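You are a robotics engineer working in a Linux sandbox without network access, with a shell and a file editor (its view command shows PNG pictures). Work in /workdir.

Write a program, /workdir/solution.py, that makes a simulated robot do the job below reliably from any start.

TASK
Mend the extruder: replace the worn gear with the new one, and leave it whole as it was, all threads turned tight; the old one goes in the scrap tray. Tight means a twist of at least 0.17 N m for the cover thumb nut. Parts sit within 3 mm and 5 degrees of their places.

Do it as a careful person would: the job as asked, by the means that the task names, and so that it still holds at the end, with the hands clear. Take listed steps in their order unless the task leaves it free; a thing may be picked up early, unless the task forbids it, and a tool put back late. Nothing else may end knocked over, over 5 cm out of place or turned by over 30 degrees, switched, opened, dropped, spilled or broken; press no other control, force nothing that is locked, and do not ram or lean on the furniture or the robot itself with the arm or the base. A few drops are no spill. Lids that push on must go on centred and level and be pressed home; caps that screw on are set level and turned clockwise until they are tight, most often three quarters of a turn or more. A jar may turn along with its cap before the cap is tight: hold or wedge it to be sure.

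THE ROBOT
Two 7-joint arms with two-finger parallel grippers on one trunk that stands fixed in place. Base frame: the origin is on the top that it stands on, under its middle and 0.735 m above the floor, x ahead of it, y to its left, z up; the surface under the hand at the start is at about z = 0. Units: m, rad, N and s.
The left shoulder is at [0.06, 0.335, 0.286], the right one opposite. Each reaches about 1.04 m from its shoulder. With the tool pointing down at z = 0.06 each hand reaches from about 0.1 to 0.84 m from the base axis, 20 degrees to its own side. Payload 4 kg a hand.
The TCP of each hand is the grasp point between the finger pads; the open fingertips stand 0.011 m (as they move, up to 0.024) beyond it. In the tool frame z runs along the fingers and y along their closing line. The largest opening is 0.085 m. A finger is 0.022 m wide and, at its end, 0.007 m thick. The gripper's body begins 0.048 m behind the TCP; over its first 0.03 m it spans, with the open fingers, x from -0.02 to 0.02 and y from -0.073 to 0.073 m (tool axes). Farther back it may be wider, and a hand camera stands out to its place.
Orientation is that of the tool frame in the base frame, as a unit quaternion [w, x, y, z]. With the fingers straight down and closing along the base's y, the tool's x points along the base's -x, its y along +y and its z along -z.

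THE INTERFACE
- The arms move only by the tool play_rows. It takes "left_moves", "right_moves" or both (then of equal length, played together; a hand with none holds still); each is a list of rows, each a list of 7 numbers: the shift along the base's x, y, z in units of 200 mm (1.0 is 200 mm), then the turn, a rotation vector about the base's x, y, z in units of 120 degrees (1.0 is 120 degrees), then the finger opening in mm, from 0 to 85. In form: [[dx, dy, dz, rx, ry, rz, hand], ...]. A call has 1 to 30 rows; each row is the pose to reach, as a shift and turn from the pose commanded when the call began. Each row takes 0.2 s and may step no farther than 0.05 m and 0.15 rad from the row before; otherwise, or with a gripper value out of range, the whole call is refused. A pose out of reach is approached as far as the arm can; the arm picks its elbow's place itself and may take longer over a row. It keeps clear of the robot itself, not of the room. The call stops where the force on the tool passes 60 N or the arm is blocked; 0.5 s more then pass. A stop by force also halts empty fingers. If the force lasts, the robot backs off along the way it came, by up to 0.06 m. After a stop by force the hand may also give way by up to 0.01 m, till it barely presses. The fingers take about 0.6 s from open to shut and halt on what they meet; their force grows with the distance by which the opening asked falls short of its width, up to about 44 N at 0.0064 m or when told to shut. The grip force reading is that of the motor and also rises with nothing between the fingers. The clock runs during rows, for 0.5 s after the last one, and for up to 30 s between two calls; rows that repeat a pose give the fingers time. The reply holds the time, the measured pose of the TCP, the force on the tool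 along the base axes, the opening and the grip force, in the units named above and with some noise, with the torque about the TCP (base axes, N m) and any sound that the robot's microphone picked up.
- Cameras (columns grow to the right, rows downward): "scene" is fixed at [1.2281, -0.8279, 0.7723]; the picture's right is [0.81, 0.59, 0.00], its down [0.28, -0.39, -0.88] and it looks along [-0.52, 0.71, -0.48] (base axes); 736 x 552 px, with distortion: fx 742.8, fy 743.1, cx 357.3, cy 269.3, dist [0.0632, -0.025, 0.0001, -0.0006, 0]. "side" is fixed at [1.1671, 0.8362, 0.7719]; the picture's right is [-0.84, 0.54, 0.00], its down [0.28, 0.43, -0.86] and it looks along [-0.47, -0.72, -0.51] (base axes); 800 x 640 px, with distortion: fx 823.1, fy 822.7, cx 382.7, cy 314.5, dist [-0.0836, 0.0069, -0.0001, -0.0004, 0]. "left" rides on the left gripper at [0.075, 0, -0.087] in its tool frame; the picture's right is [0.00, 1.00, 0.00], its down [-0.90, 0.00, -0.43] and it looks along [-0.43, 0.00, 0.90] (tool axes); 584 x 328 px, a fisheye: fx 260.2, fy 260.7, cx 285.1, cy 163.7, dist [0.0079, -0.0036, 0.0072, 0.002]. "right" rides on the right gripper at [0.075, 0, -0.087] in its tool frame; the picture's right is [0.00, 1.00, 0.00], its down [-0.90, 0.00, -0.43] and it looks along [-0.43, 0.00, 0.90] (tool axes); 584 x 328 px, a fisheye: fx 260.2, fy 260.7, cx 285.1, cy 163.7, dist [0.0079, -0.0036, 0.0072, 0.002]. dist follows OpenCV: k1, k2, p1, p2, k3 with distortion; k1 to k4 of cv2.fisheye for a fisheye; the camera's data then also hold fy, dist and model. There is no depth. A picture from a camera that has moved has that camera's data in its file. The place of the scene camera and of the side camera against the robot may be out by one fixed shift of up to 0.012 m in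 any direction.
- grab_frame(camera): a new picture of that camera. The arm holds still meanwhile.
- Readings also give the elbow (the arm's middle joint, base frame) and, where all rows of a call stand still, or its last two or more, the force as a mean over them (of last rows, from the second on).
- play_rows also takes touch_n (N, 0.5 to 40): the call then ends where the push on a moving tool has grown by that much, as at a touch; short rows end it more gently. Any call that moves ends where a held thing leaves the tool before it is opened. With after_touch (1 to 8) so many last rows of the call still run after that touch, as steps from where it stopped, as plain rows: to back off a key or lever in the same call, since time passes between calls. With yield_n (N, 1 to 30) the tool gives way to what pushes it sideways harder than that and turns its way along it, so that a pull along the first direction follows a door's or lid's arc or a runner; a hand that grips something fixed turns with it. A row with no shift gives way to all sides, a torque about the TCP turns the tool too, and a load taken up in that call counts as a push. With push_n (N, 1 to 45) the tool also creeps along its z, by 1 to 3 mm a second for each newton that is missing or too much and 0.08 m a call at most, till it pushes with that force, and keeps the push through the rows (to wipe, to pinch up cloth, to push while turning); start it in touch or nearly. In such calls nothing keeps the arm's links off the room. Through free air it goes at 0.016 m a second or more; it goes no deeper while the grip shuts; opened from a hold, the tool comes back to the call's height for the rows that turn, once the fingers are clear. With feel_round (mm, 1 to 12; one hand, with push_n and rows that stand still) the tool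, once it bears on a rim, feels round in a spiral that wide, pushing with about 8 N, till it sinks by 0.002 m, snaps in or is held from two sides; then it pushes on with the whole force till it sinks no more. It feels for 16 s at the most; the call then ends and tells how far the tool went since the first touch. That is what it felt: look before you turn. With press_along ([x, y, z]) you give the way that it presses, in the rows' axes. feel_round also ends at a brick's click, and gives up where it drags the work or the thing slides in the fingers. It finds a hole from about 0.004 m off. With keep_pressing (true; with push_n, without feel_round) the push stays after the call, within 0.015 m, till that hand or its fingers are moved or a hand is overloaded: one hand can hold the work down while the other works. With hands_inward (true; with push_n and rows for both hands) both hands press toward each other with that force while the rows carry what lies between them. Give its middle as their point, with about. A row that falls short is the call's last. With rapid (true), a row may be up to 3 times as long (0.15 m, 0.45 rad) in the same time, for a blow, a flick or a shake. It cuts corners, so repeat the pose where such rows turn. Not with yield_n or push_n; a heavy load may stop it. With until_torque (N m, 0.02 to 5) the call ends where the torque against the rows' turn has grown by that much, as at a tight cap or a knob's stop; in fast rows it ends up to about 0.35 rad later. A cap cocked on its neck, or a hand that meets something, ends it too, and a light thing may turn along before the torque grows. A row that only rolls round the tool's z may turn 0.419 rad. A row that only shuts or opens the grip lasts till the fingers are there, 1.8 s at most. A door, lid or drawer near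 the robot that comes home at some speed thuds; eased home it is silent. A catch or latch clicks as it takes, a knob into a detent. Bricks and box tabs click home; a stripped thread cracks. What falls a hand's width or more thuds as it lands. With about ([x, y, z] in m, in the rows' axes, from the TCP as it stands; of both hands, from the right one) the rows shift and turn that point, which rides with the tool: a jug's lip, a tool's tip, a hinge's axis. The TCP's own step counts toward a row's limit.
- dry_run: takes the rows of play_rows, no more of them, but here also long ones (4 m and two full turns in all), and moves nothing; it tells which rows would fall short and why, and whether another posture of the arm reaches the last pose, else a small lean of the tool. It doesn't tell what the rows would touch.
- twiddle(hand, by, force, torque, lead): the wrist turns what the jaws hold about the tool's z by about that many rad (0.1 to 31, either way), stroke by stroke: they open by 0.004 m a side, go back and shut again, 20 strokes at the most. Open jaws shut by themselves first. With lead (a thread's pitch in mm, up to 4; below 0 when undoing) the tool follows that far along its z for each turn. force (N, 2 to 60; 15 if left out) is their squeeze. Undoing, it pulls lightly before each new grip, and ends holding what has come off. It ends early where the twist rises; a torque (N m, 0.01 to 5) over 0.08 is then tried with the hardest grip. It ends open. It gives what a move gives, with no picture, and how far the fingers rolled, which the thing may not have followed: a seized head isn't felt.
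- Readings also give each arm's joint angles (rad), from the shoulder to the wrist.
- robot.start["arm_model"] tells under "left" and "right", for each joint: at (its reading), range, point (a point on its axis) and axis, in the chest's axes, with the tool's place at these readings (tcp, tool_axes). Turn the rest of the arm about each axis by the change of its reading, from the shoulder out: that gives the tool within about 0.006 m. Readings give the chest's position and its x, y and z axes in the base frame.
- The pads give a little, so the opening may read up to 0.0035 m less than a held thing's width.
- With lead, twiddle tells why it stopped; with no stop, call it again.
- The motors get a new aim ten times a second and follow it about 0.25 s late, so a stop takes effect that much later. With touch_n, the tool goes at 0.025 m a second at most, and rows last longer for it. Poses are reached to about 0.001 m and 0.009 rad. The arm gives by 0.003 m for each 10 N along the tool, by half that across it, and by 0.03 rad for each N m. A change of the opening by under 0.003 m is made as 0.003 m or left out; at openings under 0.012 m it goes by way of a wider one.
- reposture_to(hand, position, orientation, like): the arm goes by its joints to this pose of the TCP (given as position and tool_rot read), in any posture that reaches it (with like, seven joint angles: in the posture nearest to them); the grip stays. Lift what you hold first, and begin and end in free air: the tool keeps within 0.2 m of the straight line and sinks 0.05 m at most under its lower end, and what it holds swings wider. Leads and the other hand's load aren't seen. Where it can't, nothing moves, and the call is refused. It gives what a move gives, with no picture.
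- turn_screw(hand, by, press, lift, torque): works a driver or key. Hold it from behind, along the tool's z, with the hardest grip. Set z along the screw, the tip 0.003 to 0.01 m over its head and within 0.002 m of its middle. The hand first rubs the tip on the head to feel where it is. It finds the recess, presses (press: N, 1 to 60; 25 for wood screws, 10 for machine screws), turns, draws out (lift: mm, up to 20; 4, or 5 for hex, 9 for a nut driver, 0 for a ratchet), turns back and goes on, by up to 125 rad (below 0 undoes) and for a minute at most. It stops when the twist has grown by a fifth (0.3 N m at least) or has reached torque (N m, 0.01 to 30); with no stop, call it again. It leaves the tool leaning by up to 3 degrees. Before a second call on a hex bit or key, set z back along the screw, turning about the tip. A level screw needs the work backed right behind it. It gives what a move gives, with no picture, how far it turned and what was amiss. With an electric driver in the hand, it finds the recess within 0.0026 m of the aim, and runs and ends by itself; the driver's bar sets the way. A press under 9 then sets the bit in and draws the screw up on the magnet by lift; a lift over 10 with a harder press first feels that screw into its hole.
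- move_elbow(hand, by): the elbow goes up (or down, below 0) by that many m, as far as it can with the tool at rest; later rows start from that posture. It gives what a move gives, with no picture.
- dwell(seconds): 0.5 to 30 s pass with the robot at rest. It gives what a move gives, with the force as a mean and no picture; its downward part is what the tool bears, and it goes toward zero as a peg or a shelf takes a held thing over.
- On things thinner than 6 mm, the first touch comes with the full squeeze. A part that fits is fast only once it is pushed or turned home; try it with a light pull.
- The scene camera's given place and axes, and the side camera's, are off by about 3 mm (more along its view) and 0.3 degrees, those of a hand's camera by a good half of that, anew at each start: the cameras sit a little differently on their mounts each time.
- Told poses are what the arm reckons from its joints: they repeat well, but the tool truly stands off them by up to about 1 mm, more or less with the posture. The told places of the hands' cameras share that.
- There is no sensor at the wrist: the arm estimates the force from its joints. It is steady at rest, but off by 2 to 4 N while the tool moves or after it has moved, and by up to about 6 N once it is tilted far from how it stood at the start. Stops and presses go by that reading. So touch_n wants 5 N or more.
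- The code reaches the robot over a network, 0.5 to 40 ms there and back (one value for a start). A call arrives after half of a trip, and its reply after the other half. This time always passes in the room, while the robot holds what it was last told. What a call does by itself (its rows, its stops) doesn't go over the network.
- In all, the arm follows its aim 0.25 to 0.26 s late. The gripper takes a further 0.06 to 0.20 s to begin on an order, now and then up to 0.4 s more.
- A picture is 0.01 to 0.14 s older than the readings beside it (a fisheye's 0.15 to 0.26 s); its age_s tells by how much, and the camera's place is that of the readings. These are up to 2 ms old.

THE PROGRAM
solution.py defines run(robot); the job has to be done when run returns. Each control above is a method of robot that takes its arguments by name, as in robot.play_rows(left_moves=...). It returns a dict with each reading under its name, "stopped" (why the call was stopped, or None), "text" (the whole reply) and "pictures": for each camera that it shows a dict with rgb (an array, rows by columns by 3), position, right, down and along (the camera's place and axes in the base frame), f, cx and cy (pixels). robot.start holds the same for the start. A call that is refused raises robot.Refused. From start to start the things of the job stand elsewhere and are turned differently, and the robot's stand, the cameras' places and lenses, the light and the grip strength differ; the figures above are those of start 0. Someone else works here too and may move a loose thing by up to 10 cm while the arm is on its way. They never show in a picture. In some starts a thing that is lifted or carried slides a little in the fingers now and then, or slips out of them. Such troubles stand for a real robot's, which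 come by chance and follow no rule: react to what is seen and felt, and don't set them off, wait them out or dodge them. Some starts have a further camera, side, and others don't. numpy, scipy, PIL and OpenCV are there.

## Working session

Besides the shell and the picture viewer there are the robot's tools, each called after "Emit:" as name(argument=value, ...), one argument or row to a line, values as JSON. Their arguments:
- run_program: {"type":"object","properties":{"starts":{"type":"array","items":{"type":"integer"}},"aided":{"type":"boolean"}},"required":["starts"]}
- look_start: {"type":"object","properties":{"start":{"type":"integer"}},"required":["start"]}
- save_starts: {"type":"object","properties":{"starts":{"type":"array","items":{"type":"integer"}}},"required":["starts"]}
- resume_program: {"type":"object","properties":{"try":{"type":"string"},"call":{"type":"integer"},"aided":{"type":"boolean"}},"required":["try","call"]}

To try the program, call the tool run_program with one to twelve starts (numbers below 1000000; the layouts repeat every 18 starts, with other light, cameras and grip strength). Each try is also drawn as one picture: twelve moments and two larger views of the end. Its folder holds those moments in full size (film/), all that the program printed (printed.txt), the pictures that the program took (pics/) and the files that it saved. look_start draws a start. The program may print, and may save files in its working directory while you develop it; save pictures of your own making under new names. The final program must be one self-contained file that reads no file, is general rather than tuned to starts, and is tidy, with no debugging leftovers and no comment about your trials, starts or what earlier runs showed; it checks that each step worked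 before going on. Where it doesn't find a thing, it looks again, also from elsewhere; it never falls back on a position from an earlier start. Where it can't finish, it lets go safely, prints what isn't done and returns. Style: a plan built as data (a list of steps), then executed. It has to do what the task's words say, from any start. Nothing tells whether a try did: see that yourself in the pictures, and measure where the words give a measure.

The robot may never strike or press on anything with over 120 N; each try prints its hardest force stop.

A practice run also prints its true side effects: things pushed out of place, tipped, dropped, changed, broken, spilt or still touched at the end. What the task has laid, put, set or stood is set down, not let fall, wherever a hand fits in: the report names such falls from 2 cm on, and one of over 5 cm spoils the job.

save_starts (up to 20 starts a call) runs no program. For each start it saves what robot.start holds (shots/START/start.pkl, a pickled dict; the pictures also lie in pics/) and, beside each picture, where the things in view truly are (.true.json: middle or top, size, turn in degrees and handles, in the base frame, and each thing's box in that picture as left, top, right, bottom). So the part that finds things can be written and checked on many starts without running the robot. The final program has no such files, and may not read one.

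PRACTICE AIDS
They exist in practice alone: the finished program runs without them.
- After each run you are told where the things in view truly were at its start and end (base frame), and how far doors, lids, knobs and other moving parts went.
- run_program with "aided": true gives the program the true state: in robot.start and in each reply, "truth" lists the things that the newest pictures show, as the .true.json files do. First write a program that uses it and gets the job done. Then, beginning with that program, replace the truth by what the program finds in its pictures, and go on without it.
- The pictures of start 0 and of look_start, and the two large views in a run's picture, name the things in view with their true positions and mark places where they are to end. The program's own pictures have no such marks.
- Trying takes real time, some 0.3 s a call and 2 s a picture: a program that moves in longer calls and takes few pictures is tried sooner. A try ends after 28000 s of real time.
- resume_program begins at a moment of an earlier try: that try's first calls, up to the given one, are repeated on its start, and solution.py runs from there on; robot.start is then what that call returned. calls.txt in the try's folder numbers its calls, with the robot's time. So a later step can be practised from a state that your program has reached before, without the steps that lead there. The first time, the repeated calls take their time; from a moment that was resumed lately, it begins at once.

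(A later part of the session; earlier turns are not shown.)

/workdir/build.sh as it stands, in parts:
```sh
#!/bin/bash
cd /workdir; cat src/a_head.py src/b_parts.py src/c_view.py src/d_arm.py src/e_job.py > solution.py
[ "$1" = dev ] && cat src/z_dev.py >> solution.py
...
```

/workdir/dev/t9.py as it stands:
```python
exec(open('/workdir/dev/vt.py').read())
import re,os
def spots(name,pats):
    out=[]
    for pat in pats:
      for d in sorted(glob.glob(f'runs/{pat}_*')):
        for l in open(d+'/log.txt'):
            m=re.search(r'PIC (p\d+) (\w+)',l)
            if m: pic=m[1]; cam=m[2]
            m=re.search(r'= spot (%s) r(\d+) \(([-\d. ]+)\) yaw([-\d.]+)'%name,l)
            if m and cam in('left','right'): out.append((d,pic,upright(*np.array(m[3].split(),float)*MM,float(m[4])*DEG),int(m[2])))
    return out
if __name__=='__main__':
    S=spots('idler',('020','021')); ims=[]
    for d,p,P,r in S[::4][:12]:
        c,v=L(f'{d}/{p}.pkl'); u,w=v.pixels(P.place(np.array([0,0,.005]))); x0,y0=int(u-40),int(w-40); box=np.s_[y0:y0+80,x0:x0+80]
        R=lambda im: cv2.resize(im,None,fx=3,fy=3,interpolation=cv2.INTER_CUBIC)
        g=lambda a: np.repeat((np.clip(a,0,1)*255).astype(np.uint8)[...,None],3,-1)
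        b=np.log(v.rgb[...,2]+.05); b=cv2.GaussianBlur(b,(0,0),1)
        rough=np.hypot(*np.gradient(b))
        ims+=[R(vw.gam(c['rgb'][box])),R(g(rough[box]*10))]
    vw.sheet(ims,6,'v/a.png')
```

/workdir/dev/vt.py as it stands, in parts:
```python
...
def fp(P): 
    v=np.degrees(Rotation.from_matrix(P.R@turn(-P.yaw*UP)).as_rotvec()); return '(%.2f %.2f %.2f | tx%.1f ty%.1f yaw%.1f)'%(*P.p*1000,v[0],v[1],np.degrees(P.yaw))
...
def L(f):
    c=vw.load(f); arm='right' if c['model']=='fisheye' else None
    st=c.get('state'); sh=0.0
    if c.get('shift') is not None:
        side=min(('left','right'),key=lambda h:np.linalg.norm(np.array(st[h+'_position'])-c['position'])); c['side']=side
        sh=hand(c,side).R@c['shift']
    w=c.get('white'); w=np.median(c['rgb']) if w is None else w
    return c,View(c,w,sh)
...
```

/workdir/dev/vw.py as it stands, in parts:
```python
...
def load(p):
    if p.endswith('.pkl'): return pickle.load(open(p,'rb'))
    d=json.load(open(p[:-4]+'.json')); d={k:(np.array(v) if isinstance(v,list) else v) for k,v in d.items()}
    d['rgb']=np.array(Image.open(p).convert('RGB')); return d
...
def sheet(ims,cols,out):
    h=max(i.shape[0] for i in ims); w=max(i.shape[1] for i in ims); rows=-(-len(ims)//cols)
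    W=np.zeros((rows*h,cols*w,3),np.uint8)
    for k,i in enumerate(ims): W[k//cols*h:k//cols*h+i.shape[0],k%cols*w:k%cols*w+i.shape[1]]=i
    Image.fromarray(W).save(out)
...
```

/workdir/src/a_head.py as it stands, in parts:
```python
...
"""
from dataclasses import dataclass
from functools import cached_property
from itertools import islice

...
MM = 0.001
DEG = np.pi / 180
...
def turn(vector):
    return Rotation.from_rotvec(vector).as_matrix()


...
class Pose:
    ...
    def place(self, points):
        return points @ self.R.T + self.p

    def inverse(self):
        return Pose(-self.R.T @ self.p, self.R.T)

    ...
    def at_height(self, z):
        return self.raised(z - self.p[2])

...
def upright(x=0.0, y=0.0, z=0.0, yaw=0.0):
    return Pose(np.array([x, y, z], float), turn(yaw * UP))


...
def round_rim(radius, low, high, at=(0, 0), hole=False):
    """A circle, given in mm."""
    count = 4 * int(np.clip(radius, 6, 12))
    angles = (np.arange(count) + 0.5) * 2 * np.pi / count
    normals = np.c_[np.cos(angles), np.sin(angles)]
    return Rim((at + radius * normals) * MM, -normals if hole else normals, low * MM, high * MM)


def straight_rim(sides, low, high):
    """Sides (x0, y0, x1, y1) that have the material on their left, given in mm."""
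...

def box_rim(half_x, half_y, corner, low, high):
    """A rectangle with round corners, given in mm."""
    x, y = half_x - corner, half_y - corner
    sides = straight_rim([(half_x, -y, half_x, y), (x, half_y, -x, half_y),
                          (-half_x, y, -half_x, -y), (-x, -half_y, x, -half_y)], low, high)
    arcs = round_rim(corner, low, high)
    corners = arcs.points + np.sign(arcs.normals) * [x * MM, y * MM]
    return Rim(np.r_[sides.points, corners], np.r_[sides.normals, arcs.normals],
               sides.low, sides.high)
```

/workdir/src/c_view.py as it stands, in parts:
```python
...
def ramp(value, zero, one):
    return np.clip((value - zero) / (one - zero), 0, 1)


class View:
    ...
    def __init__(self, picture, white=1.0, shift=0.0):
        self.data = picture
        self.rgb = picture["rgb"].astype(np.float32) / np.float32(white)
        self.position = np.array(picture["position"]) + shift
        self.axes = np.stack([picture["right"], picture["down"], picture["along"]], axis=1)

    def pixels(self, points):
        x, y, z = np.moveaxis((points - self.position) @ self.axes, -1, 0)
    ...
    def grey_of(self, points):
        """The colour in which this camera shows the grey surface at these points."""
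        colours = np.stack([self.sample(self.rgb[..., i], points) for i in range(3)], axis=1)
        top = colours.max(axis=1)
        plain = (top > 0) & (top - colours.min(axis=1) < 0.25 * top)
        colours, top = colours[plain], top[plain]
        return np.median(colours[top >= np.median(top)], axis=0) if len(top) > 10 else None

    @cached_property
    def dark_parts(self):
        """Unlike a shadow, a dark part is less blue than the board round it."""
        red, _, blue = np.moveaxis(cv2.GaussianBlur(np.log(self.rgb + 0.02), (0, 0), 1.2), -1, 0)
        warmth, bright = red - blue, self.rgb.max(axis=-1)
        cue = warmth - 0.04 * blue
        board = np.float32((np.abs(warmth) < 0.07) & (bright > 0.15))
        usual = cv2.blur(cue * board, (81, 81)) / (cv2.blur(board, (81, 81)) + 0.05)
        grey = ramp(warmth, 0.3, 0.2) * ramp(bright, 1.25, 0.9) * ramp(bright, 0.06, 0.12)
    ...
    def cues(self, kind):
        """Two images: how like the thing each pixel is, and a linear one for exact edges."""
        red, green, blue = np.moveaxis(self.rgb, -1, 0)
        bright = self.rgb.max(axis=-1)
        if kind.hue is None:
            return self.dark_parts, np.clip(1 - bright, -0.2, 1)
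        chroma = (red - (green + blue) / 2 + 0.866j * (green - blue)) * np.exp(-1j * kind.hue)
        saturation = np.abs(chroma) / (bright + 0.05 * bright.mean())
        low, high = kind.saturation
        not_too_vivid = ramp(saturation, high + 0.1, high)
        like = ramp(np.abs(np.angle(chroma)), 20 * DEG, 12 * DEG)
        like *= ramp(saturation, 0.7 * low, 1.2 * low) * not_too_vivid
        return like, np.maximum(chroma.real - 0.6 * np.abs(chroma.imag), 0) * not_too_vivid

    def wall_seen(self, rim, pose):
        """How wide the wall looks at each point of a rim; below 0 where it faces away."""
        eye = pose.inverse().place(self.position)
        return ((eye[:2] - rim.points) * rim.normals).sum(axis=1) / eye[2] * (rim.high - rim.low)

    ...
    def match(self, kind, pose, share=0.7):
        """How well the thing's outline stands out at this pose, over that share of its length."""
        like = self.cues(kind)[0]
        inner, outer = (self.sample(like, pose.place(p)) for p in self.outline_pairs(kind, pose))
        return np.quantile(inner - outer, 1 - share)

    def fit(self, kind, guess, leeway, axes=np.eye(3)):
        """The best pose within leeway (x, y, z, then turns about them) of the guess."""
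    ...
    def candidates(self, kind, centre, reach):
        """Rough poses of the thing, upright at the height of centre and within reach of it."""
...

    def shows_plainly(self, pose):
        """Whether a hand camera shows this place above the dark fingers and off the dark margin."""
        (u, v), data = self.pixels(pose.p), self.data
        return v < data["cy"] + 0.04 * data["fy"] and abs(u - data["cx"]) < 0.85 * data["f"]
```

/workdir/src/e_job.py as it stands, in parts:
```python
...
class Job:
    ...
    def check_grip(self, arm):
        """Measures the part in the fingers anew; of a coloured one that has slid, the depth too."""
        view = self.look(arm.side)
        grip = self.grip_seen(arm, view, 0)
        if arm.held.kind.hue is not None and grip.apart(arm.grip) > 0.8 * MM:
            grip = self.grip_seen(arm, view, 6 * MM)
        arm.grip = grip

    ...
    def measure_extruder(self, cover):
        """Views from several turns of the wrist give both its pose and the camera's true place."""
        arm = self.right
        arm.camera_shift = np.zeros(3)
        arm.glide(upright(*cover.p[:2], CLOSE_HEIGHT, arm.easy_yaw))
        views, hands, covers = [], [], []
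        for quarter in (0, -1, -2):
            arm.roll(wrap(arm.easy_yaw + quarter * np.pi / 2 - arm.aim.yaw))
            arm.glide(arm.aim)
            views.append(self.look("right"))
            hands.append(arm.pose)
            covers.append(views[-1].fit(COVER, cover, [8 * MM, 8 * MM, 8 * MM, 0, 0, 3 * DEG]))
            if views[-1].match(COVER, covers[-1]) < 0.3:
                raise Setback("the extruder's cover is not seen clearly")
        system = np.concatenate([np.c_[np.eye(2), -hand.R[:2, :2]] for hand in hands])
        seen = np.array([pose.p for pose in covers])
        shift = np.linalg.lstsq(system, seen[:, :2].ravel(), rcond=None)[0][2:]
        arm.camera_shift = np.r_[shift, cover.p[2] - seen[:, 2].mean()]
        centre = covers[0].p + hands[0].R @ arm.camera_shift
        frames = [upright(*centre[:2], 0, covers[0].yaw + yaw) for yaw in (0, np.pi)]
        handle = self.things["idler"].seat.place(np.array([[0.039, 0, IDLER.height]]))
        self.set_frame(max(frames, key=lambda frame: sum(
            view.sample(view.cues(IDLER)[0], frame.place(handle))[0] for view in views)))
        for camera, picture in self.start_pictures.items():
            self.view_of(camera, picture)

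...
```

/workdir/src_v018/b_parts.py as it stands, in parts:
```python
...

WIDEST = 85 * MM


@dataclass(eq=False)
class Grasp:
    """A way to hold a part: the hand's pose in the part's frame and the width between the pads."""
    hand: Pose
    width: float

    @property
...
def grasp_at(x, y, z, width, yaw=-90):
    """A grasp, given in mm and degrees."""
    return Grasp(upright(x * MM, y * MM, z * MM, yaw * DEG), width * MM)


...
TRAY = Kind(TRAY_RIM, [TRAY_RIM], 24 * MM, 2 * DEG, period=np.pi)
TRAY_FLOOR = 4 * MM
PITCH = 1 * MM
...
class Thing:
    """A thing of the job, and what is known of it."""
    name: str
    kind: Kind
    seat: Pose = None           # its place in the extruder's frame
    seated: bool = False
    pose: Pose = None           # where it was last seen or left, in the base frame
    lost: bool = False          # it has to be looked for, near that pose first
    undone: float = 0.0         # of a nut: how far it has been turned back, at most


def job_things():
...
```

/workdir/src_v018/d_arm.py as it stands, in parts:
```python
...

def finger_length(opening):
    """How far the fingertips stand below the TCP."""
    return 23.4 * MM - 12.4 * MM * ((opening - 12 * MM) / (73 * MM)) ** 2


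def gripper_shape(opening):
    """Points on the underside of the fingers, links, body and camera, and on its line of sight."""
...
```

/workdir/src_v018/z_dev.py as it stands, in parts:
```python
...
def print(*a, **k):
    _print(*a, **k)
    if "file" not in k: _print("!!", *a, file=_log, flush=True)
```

View /workdir/v/a.png

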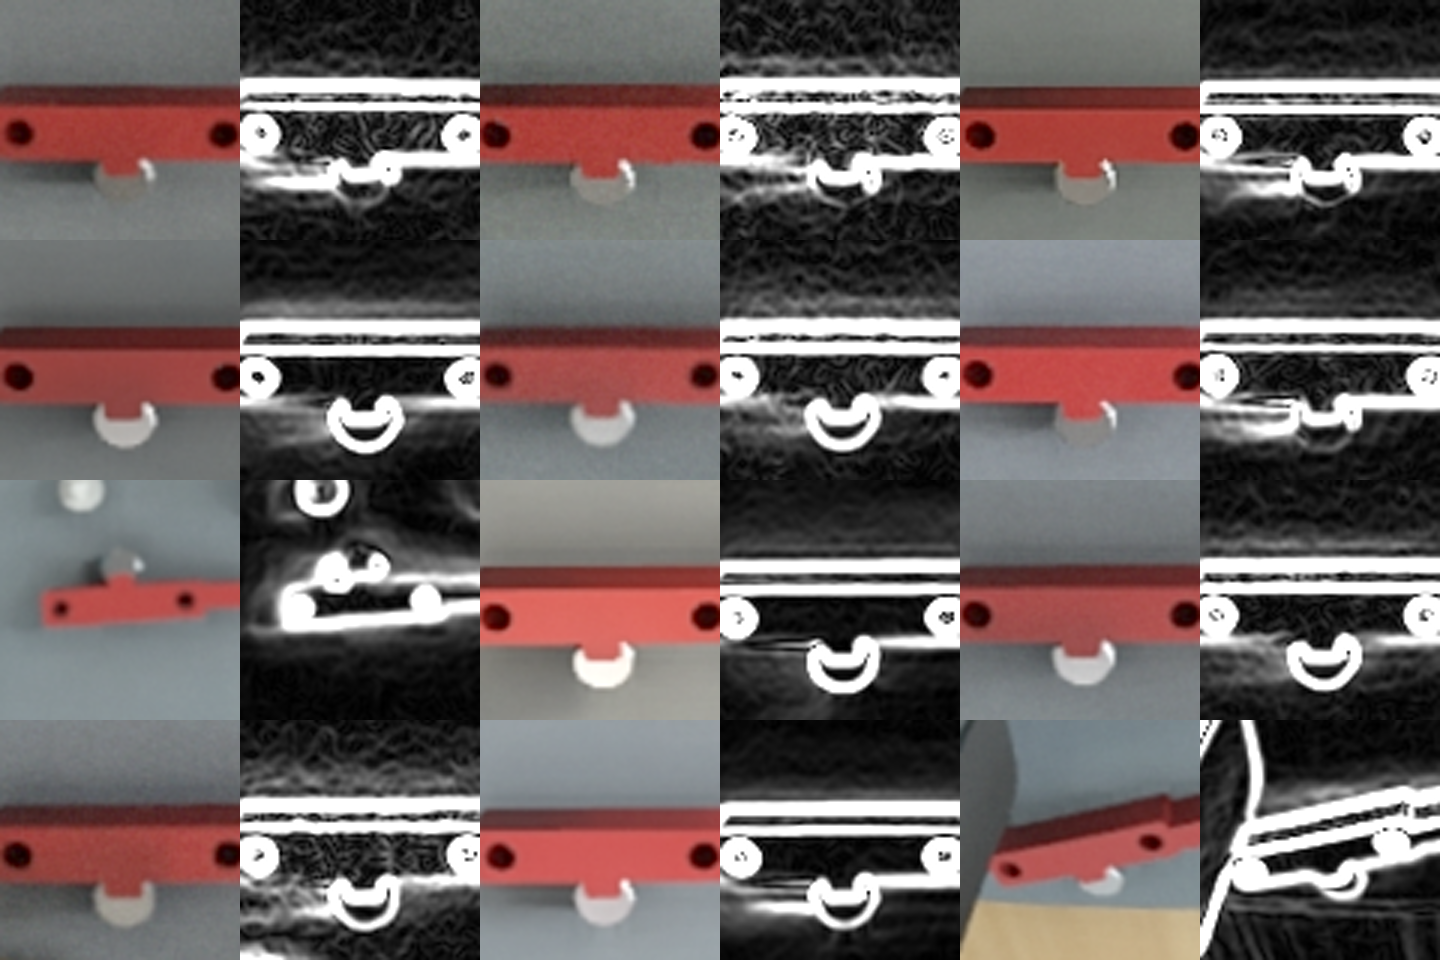

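```bash
cd /workdir; cat dev/inject.py | head -40; cat > dev/t10.py <<'E'
exec(open('/workdir/dev/vt.py').read())
import re,os
# catalogue of pictures with a fallen part in the aided drop runs
for d in sorted(glob.glob('runs/019_*')):
    seen={}
    for f in sorted(glob.glob(d+'/p*.pkl')):
        c=vw.load(f)
        if c['model']!='fisheye': continue
        for t in c['state'].get('truth',[]):
            if t.get('tilt',0)>20 and 'leaf' not in t['name']:
                seen.setdefault((t['name'],round(t['tilt'],-1)),[]).append((os.path.basename(f)[:4],round(float(np.linalg.norm(np.array(t['centre'])-c['position'])),2)))
                last=t
    for k,v in seen.items(): print(d,k,len(v),sorted(v,key=lambda x:x[1])[:5])
print(last)
c=vw.load('runs/019_start0/p005.pkl')
for t in c['state']['truth']: print(t['name'],t.get('size'),t.get('foot_top_z'))
E
python3 dev/t10.py
```

```text
# ================= fault injection (practice only) =================
_rng = [None]; _drops = {}
_glide = Arm.glide
def _glide2(self, target):
    j = _job[0]
    if _rng[0] is None: _rng[0] = np.random.default_rng(int(abs(self.readings["right_position"][0] * 1e4 + self.readings["left_position"][2] * 1e7)) + SEED)
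    rng = _rng[0]
    if self.held and self.aim.apart(target) > 0.04 and _drops.get(self.held.name, 0) < 1 and rng.random() < RATE:
        kind = self.held.kind; out = np.c_[kind.outline.points, np.zeros(len(kind.outline.points))]
        for t in rng.random(12):
            spin = Rotation.from_matrix(target.R @ self.aim.R.T).as_rotvec()
            mid = Pose(self.aim.p + t * (target.p - self.aim.p), turn(spin * t) @ self.aim.R)
            part = (mid @ self.grip).at_height(BOARD_TOP)
            room = clearance(part.place(out)[None], j.blocks(self.held))[0]
            if room > ROOM * MM:
                _drops[self.held.name] = 1
                _glide(self, mid); LOG("!! INJECT drop", self.held.name, _p(part), "room %.0f" % (room * 1e3))
                z = [0.0] * 6
                self.call("play_rows", **{self.side + "_moves": [z + [min(self.opening * 1e3 + 8, 85)]] * 4 + [z + [0.0]] * 4})
                break
    return _glide(self, target)
Arm.glide = _glide2
SEED, RATE, ROOM = 0, 0.45, 3
runs/019_start0 ('cover thumb nut', 180) 90 [('p011', 0.27), ('p026', 0.27), ('p041', 0.27), ('p056', 0.27), ('p071', 0.27)]
runs/019_start13 ('cover thumb nut', 90) 90 [('p011', 0.26), ('p026', 0.26), ('p041', 0.26), ('p056', 0.26), ('p071', 0.26)]
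runs/019_start14 ('cover thumb nut', 180) 90 [('p015', 0.27), ('p030', 0.27), ('p045', 0.27), ('p060', 0.27), ('p075', 0.27)]
runs/019_start3 ('worn gear', 130) 36 [('p024', 0.17), ('p025', 0.17), ('p026', 0.17), ('p027', 0.17), ('p028', 0.17)]
{'name': 'worn gear', 'centre': [0.462, 0.072, 0.025], 'size': [0.043, 0.043, 0.025], 'yaw': -96.0, 'tilt': 128, 'foot_top_z': [-0.006, 0.055]}
new gear [0.043, 0.043, 0.025] [0.011, 0.036]
idler arm [0.024, 0.073, 0.011] [0.08, 0.091]
shaft bearing [0.028, 0.028, 0.009] [0.094, 0.103]
gear cover [0.124, 0.048, 0.006] [0.095, 0.101]
cover thumb nut [0.025, 0.025, 0.014] [0.101, 0.115]
cover thumb nut [0.025, 0.025, 0.014] [0.101, 0.115]
worn gear [0.043, 0.043, 0.025] [0.069, 0.094]
extruder scrap [0.094, 0.079] None
extruder body [0.144, 0.084, 0.096] [0.011, 0.108]
extruder service board [0.6, 0.3, 0.022] [0.0, 0.022]
scrap tray [0.1, 0.085, 0.024] [0.011, 0.035]
leaflet [0.41, 0.193, 0.265] [0.0, 0.265]
```

```bash
cd /workdir; grep -h 'left the tool' runs/01[6-9]*/log.txt runs/02*/log.txt | sed -E 's/.*o=/o=/; s/ w=.*\[/ [/' | cut -c1-170 | sort | uniq -c | head; cp -r src src_v021; python3 - <<'E'
import re
def sub(f,a,b,n=1):
    s=open(f).read(); assert s.count(a)==n,(f,a,s.count(a)); open(f,'w').write(s.replace(a,b))
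A,B,C,D,E='src/a_head.py','src/b_parts.py','src/c_view.py','src/d_arm.py','src/e_job.py'
sub(A,'from dataclasses import dataclass\n','from dataclasses import dataclass, replace\n')
sub(A,'from functools import cached_property\n','')
sub(A,'''def box_rim(''','''def square_rim(x0, y0, x1, y1, low, high):
    """A rectangle, given in mm."""
    return straight_rim([(x0, y0, x1, y0), (x1, y0, x1, y1), (x1, y1, x0, y1), (x0, y1, x0, y0)],
                        low, high)


def box_rim(''')
# ---- parts
sub(B,'''WIDEST = 85 * MM

''','''WIDEST = 85 * MM
FINGER_HALF_WIDTH = 11 * MM


def finger_length(opening):
    """How far the fingertips stand below the TCP."""
    return 23.4 * MM - 12.4 * MM * ((opening - 12 * MM) / (73 * MM)) ** 2

''')
sub(D,'''def finger_length(opening):
    """How far the fingertips stand below the TCP."""
    return 23.4 * MM - 12.4 * MM * ((opening - 12 * MM) / (73 * MM)) ** 2


''','')
s=open(B).read()
i=s.index('@dataclass(eq=False)\nclass Kind:'); j=s.index('TRAY_FLOOR =')
s=s[:i]+'''@dataclass(frozen=True)
class Colour:
    hue: float
    saturation: tuple = (0.3, 1.0)


DARK, RED, TEAL = Colour(None), Colour(2 * DEG), Colour(182 * DEG)
YELLOW, BROWN = Colour(43 * DEG, (0.5, 1.0)), Colour(26 * DEG, (0.15, 0.5))
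BRASS = Colour(43 * DEG)


@dataclass
class Piece:
    """A convex piece of a part. Without a colour it only hides what lies behind it."""
    points: np.ndarray
    colour: Colour = None


def drum(radius, low, high, y=0):
    """Points on the edges of a cylinder, given in mm."""
    return np.array([(radius * np.cos(angle), y + radius * np.sin(angle), z)
                     for angle in np.arange(0, 360, 15) * DEG for z in (low, high)]) * MM


def brick(xs, ys, zs):
    """The corners of a box, given in mm."""
    return np.array([(x, y, z) for x in xs for y in ys for z in zs]) * MM


@dataclass(eq=False)
class Kind:
    """What a thing looks like and how it is held."""
    outline: Rim
    details: list               # the rims by which its pose is measured
    height: float
    colour: Colour
    period: float = 0.0         # the turn after which it looks the same, 0 if round
    teeth: int = 0
    grasps: tuple = ()          # the one for fitting it, then others for getting it out of a corner
    lead_in: float = 0.0        # how far it slides down its shaft, pins or studs
    falls: tuple = ()           # the tilts about its x axis at which it rests if it falls over
    pieces: tuple = ()          # its shape for telling those apart, the widest piece first
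    swings: tuple = ()          # once fallen: the hand's poses before and after a quarter turn

    @property
    def turns(self):
        """The turns about its axis that make no difference."""
        step = 2 * np.pi / self.teeth if self.teeth else self.period or 15 * DEG
        return [upright(yaw=yaw) for yaw in np.arange(0, 2 * np.pi - 1e-6, step)]


def fallen(kind, tilt):
    """The kind of thing that a part is while it lies tilted back about its x axis."""
    shapes = [piece.points @ turn([-tilt, 0, 0]).T for piece in kind.pieces]
    low, high = np.concatenate(shapes).min(axis=0), np.concatenate(shapes).max(axis=0)
    middle = (shapes[0].min(axis=0) + shapes[0].max(axis=0)) / 2
    origin = np.array([0, middle[1], low[2]])
    low, high, width = low - origin, high - origin, high[0] - low[0]
    pivot = upright((low[0] + high[0]) / 2, 0, middle[2] - origin[2])
    quarter = Pose(np.zeros(3), turn([90 * DEG, 0, 0]))
    swings = []
    for yaw, lean in ((-90 * DEG, 35 * DEG), (90 * DEG, 55 * DEG)):     # less on the camera's side
        # The fingertips' corners clear the board at first, and all but touch it at the end.
        tips = np.array([0, FINGER_HALF_WIDTH * np.cos(lean) + low[1] - 2 * MM,
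                         FINGER_HALF_WIDTH * np.sin(lean) - pivot.p[2] + MM])
        hand = Pose(tips, turn([-lean, 0, 0])) @ upright(z=finger_length(width), yaw=yaw)
        swings.append((pivot @ hand, pivot.at_height(-low[1]) @ quarter @ hand))
    grasp = Grasp(pivot @ upright(z=finger_length(width) - 4 * MM, yaw=-90 * DEG), width)
    return Kind(square_rim(*low[:2] / MM, *high[:2] / MM, 0, high[2] / MM), [], high[2],
                kind.colour, kind.period if tilt == np.pi else 2 * np.pi,
                grasps=(grasp, *kind.grasps[1:]), swings=swings,
                pieces=[replace(piece, points=shape - origin)
                        for piece, shape in zip(kind.pieces, shapes)])


def gear_kind(colour):
    hub = [round_rim(7.7, 25, 25), round_rim(4.46, 25, 25, hole=True)]
    return Kind(round_rim(19, 0, 8), hub, 25 * MM, colour, teeth=20,
                grasps=(grasp_at(0, 0, 34.5, 16),), lead_in=37 * MM, falls=(128 * DEG, np.pi),
                pieces=(Piece(drum(21.2, 0, 8), colour), Piece(drum(8, 8, 25), colour)))


NEW_GEAR, WORN_GEAR = gear_kind(YELLOW), gear_kind(BROWN)
NUT = Kind(round_rim(12.2, 0, 14), [round_rim(11.9, 0.5, 14), round_rim(3, 14, 14)], 14 * MM, DARK,
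           grasps=(grasp_at(0, 0, 25.5, 24.6),), lead_in=7 * MM, falls=(np.pi / 2, np.pi),
           pieces=(Piece(drum(12.3, 4, 14), DARK), Piece(drum(7.5, 0, 4), BRASS)))
BEARING = Kind(round_rim(13, 0, 9), [round_rim(12.5, 9, 9), round_rim(6.2, 9, 9, hole=True)],
               9 * MM, DARK, grasps=(grasp_at(0, 0, 24.5, 28),), lead_in=13 * MM)
COVER_RIMS = [box_rim(24, 62, 11, 0, 6), round_rim(14.4, 0, 6, hole=True),
              round_rim(7.9, 0, 6, (0, -30.9), hole=True),
              round_rim(7.9, 0, 6, (0, 30.9), hole=True)]
COVER = Kind(COVER_RIMS[0], COVER_RIMS, 6 * MM, TEAL, period=np.pi, lead_in=14 * MM,
             grasps=(grasp_at(0, 0, 16.5, 48), grasp_at(0, 38, 16.5, 48),
                     grasp_at(16.6, 0, 24, 14.7)))
IDLER_RIMS = [straight_rim([(-27, -6, -6, -6), (6, -6, 26, -6), (27, -4, 46, -4), (46, -3, 46, 3),
                            (46, 4, 27, 4), (26, 6, -27, 6), (-27, 5, -27, -5)], 0, 11),
              round_rim(3, 11, 11, (-21, 0), hole=True), round_rim(3, 11, 11, (21, 0), hole=True)]
IDLER = Kind(IDLER_RIMS[0], IDLER_RIMS, 11 * MM, RED, period=2 * np.pi, lead_in=15 * MM,
             grasps=(grasp_at(9.5, 0, 16.5, 73), grasp_at(20, 0, 26, 12, yaw=0),
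                     grasp_at(-20, 0, 26, 12, yaw=0)),
             falls=(np.pi / 2, np.pi),
             pieces=(Piece(brick((-27, 27), (-6, 6), (0, 11)), RED),
                     Piece(brick((27, 46), (-4, 4), (0, 11)), RED),
                     Piece(brick((-4, 4), (-10, -6), (0, 1)), RED),
                     Piece(brick((-4, 4), (-10, -6), (10, 11)), RED),
                     Piece(drum(6, 1, 10, y=-12))))
TRAY_RIM = box_rim(50, 42.5, 6, 0, 24)
TRAY = Kind(TRAY_RIM, [TRAY_RIM], 24 * MM, RED, period=np.pi)
'''+s[j:]
open(B,'w').write(s)
sub(B,'''    undone: float = 0.0         # of a nut: how far it has been turned back, at most
''','''    upset: bool = False         # it may have fallen over since it was last held
    undone: float = 0.0         # of a nut: how far it has been turned back, at most

    def __post_init__(self):
        self.postures = [self.kind] + [fallen(self.kind, tilt) for tilt in self.kind.falls]
''')
# ---- view
s=open(C).read()
i=s.index('    @cached_property'); j=s.index('    def wall_seen')
s=s[:i]+'''    def cues(self, colour):
        """Two images: how like the colour each pixel is, and a linear one for exact edges."""
        if colour not in self.known_cues:
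            self.known_cues[colour] = self.dark_cues() if colour is DARK else self.hue_cues(colour)
        return self.known_cues[colour]

    def dark_cues(self):
        """Unlike a shadow, a dark part is less blue than the board round it."""
        red, _, blue = np.moveaxis(cv2.GaussianBlur(np.log(self.rgb + 0.02), (0, 0), 1.2), -1, 0)
        warmth, bright = red - blue, self.rgb.max(axis=-1)
        cue = warmth - 0.04 * blue
        board = np.float32((np.abs(warmth) < 0.07) & (bright > 0.15))
        usual = cv2.blur(cue * board, (81, 81)) / (cv2.blur(board, (81, 81)) + 0.05)
        grey = ramp(warmth, 0.3, 0.2) * ramp(bright, 1.25, 0.9) * ramp(bright, 0.06, 0.12)
        return 1.5 * ramp(cue - usual, 0.02, 0.11) * grey, np.clip(1 - bright, -0.2, 1)

    def hue_cues(self, colour):
        red, green, blue = np.moveaxis(self.rgb, -1, 0)
        bright = self.rgb.max(axis=-1)
        chroma = (red - (green + blue) / 2 + 0.866j * (green - blue)) * np.exp(-1j * colour.hue)
        saturation = np.abs(chroma) / (bright + 0.05 * bright.mean())
        low, high = colour.saturation
        not_too_vivid = ramp(saturation, high + 0.1, high)
        like = ramp(np.abs(np.angle(chroma)), 20 * DEG, 12 * DEG)
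        like *= ramp(saturation, 0.7 * low, 1.2 * low) * not_too_vivid
        return like, np.maximum(chroma.real - 0.6 * np.abs(chroma.imag), 0) * not_too_vivid

'''+s[j:]
s=s.replace('self.cues(kind)','self.cues(kind.colour)')
s=s.replace('''picture["along"]], axis=1)
''','''picture["along"]], axis=1)
        self.known_cues = {}
''')
s=s.replace('''    def shows_plainly(''','''    def agreement(self, kind, pose):
        """How well the part's pieces, drawn at this pose, stand out in their colours."""
        eye = pose.inverse().place(self.position)
        colours = list({piece.colour for piece in kind.pieces} - {None})
        drawn = np.zeros(self.rgb.shape[:2], np.uint8)
        for piece in sorted(kind.pieces, key=lambda p: -np.linalg.norm(p.points.mean(0) - eye)):
            corners = np.int32(16 * np.stack(self.pixels(pose.place(piece.points)), axis=1))
            label = colours.index(piece.colour) + 1 if piece.colour else 0
            cv2.fillConvexPoly(drawn, cv2.convexHull(corners), label, shift=4)
        reach = 2 * int(np.ceil(3 * MM * self.data["f"] / np.linalg.norm(eye))) + 1
        x, y, width, height = cv2.boundingRect(drawn)
        box = np.s_[max(y - reach, 0):y + height + reach, max(x - reach, 0):x + width + reach]
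        drawn = drawn[box]
        border = (cv2.dilate(drawn, np.ones((reach, reach))) > 0) & (drawn == 0)
        likes = np.minimum([0 * drawn] + [self.cues(colour)[0][box] for colour in colours], 1)
        if not border.any():
            return 0.0
        return np.choose(drawn, likes)[drawn > 0].mean() - likes.max(axis=0)[border].mean()

    def find_posture(self, postures, centre, reach, possible):
        """The posture and the possible pose in which a part is seen most clearly, or None."""
        fits = []
        for rough in islice(filter(possible, self.candidates(postures[0], centre, reach)), 3):
            for kind in postures:
                def pose_of(values):
                    return rough @ upright(values[0], values[1], 0, values[2])

                swivel = 10 * DEG if postures[0].period else kind.period / 2
                best = differential_evolution(
                    lambda values: -self.agreement(kind, pose_of(values)),
                    [(-12 * MM, 12 * MM), (-12 * MM, 12 * MM), (-swivel, swivel)],
                    popsize=10, maxiter=30, tol=2e-3, recombination=0.9, seed=0, polish=False)
                fits.append((-best.fun, kind, pose_of(best.x)))
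        score, kind, pose = max(fits, key=lambda fit: fit[0], default=(0, None, None))
        return (kind, pose) if score > 0.5 else None

    def shows_plainly(''')
open(C,'w').write(s)
s=open(E).read()
s=s.replace('kind.hue is None','kind.colour is DARK').replace('kind.hue is not None','kind.colour is not DARK').replace('view.cues(IDLER)','view.cues(RED)')
open(E,'w').write(s)
E
./build.sh dev; cat > dev/t11.py <<'E'
exec(open('/workdir/dev/t9.py').read().split("if __name__")[0])
TH=job_things()
def fits(v,postures,rough):
    out=[]
    for kind in postures:
        pose_of=lambda x: rough@upright(x[0],x[1],0,x[2])
        sw=10*DEG if postures[0].period else kind.period/2
        b=differential_evolution(lambda x:-v.agreement(kind,pose_of(x)),[(-.012,.012),(-.012,.012),(-sw,sw)],popsize=10,maxiter=30,tol=2e-3,recombination=.9,seed=0,polish=False)
        out.append((-b.fun,kind,pose_of(b.x)))
    return out
def show(v,kind,pose,half=45,S=2.6):
    u,w=v.pixels(pose.place(np.array([0,0,.008]))); x0=int(np.clip(u-half,0,584-2*half)); y0=int(np.clip(w-half,0,328-2*half))
    im=vw.gam(cv2.resize(v.data['rgb'][y0:y0+2*half,x0:x0+2*half],None,fx=S,fy=S,interpolation=cv2.INTER_CUBIC)).copy()
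    for pc in kind.pieces:
        c=np.int32(((np.stack(v.pixels(pose.place(pc.points)),1)-[x0,y0])+.5)*S); cv2.polylines(im,[cv2.convexHull(c)],True,(255,0,255) if pc.colour else (0,255,0),1)
    return im
if __name__=='__main__':
    ims=[]
    cs=[('019_start0','p011','first nut'),('019_start14','p015','first nut'),('019_start13','p011','first nut'),('019_start13','p012','first nut'),('019_start13','p016','first nut'),('019_start13','p017','first nut'),('019_start3','p024','worn gear'),('019_start3','p023','worn gear')]
    J=[]
    for d,p,n in cs:
        c,v=L(f'runs/{d}/{p}.pkl'); t=[t for t in c['state']['truth'] if n.split()[-1] in t['name'] and t['tilt']>20]
        if t: J.append((v,n,upright(*t[0]['centre'][:2],.011),d+p,t[0]['tilt']))
    for p in ('p018','p031'): J.append((L(f'runs/021_start1001/{p}.pkl')[1],'idler',upright(.554,-.235,.011,3.8*DEG),p,180))
    for n,k in (('idler',2),('first nut',2),('new gear',2),('worn gear',2)):
        for d,p,P,r in [s for s in spots(n,('021',)) if s[3]==20][:k]: J.append((L(f'{d}/{p}.pkl')[1],n,P,d[-8:]+p,0))
    for v,n,P,tag,tilt in J:
        po=TH[n].postures; t0=time.time(); C=v.candidates(po[0],P,(.03,.03)); F=fits(v,po,C[0] if C else P)
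        b=max(F,key=lambda f:f[0]); print(tag,n,tilt,'cands',len(C),np.array([f[0] for f in F]),fp(P.inverse()@b[2]),'%.1fs'%(time.time()-t0)); ims.append(show(v,b[1],b[2]))
    vw.sheet(ims,6,'v/a.png')
E
python3 dev/t11.py
```

```text
      1 o=0.0/33 ['heard: thud', 'stopped in row 4 (right hand): the held thing left the tool; the commanded pose is now the measured one']
      1 o=0.0/34 ['heard: thud', 'stopped in row 4 (right hand): the held thing left the tool; the commanded pose is now the measured one']
      1 o=62.0/0 ['heard: thud', 'stopped in row 7 (right hand): the held thing left the tool; the commanded pose is now the measured one']
1409 solution.py
019_start0p011 first nut 180 cands 1 [0.12 0.31 0.02] (-12.30 -1.21 0.00 | tx0.0 ty0.0 yaw98.4) 0.6s
019_start14p015 first nut 180 cands 0 [0.17 0.18 0.53] (1.66 -0.26 0.00 | tx0.0 ty0.0 yaw0.0) 0.5s
019_start13p011 first nut 90 cands 2 [0.59 0.64 0.41] (-3.10 0.32 0.00 | tx0.0 ty0.0 yaw82.8) 0.4s
019_start13p012 first nut 90 cands 2 [0.55 0.67 0.42] (-2.74 0.71 0.00 | tx0.0 ty0.0 yaw80.0) 0.5s
019_start13p016 first nut 90 cands 4 [0.43 0.52 0.09] (-18.88 -23.39 0.00 | tx0.0 ty0.0 yaw-174.8) 0.6s
019_start13p017 first nut 90 cands 3 [0.52 0.56 0.34] (-0.51 3.23 0.00 | tx0.0 ty0.0 yaw-59.8) 0.5s
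019_start3p024 worn gear 128 cands 1 [0.82 0.85 0.83] (0.92 4.31 0.00 | tx0.0 ty0.0 yaw167.7) 0.3s
019_start3p023 worn gear 128 cands 1 [0.9  0.86 0.83] (0.71 -1.60 0.00 | tx0.0 ty0.0 yaw0.0) 0.3s
p018 idler 180 cands 2 [0.81 0.65 0.86] (-0.78 -0.09 0.00 | tx0.0 ty0.0 yaw0.1) 0.8s
p031 idler 180 cands 2 [0.85 0.78 0.92] (0.14 0.22 0.00 | tx0.0 ty0.0 yaw0.5) 1.3s
tart1001p031 idler 0 cands 2 [0.84 0.79 0.92] (-0.17 0.02 0.00 | tx0.0 ty0.0 yaw0.5) 1.2s
tart1002p019 idler 0 cands 2 [0.93 0.8  0.89] (-0.01 -0.58 0.00 | tx0.0 ty0.0 yaw-0.1) 0.9s
tart1001p009 first nut 0 cands 3 [0.81 0.84 0.48] (-0.31 1.55 0.00 | tx0.0 ty0.0 yaw-1.7) 0.4s
tart1001p045 first nut 0 cands 3 [0.81 0.8  0.49] (-0.30 -0.11 0.00 | tx0.0 ty0.0 yaw0.0) 0.4s
tart1001p024 new gear 0 cands 1 [0.85 0.78 0.69] (-0.43 -0.50 0.00 | tx0.0 ty0.0 yaw0.0) 0.3s
tart1001p026 new gear 0 cands 1 [0.86 0.77 0.7 ] (1.07 -0.31 0.00 | tx0.0 ty0.0 yaw0.0) 0.3s
tart1001p022 worn gear 0 cands 1 [0.81 0.75 0.66] (2.48 0.74 0.00 | tx0.0 ty0.0 yaw0.0) 0.3s
tart1002p023 worn gear 0 cands 1 [0.8  0.75 0.66] (1.61 1.97 0.00 | tx0.0 ty0.0 yaw0.0) 0.3s
```

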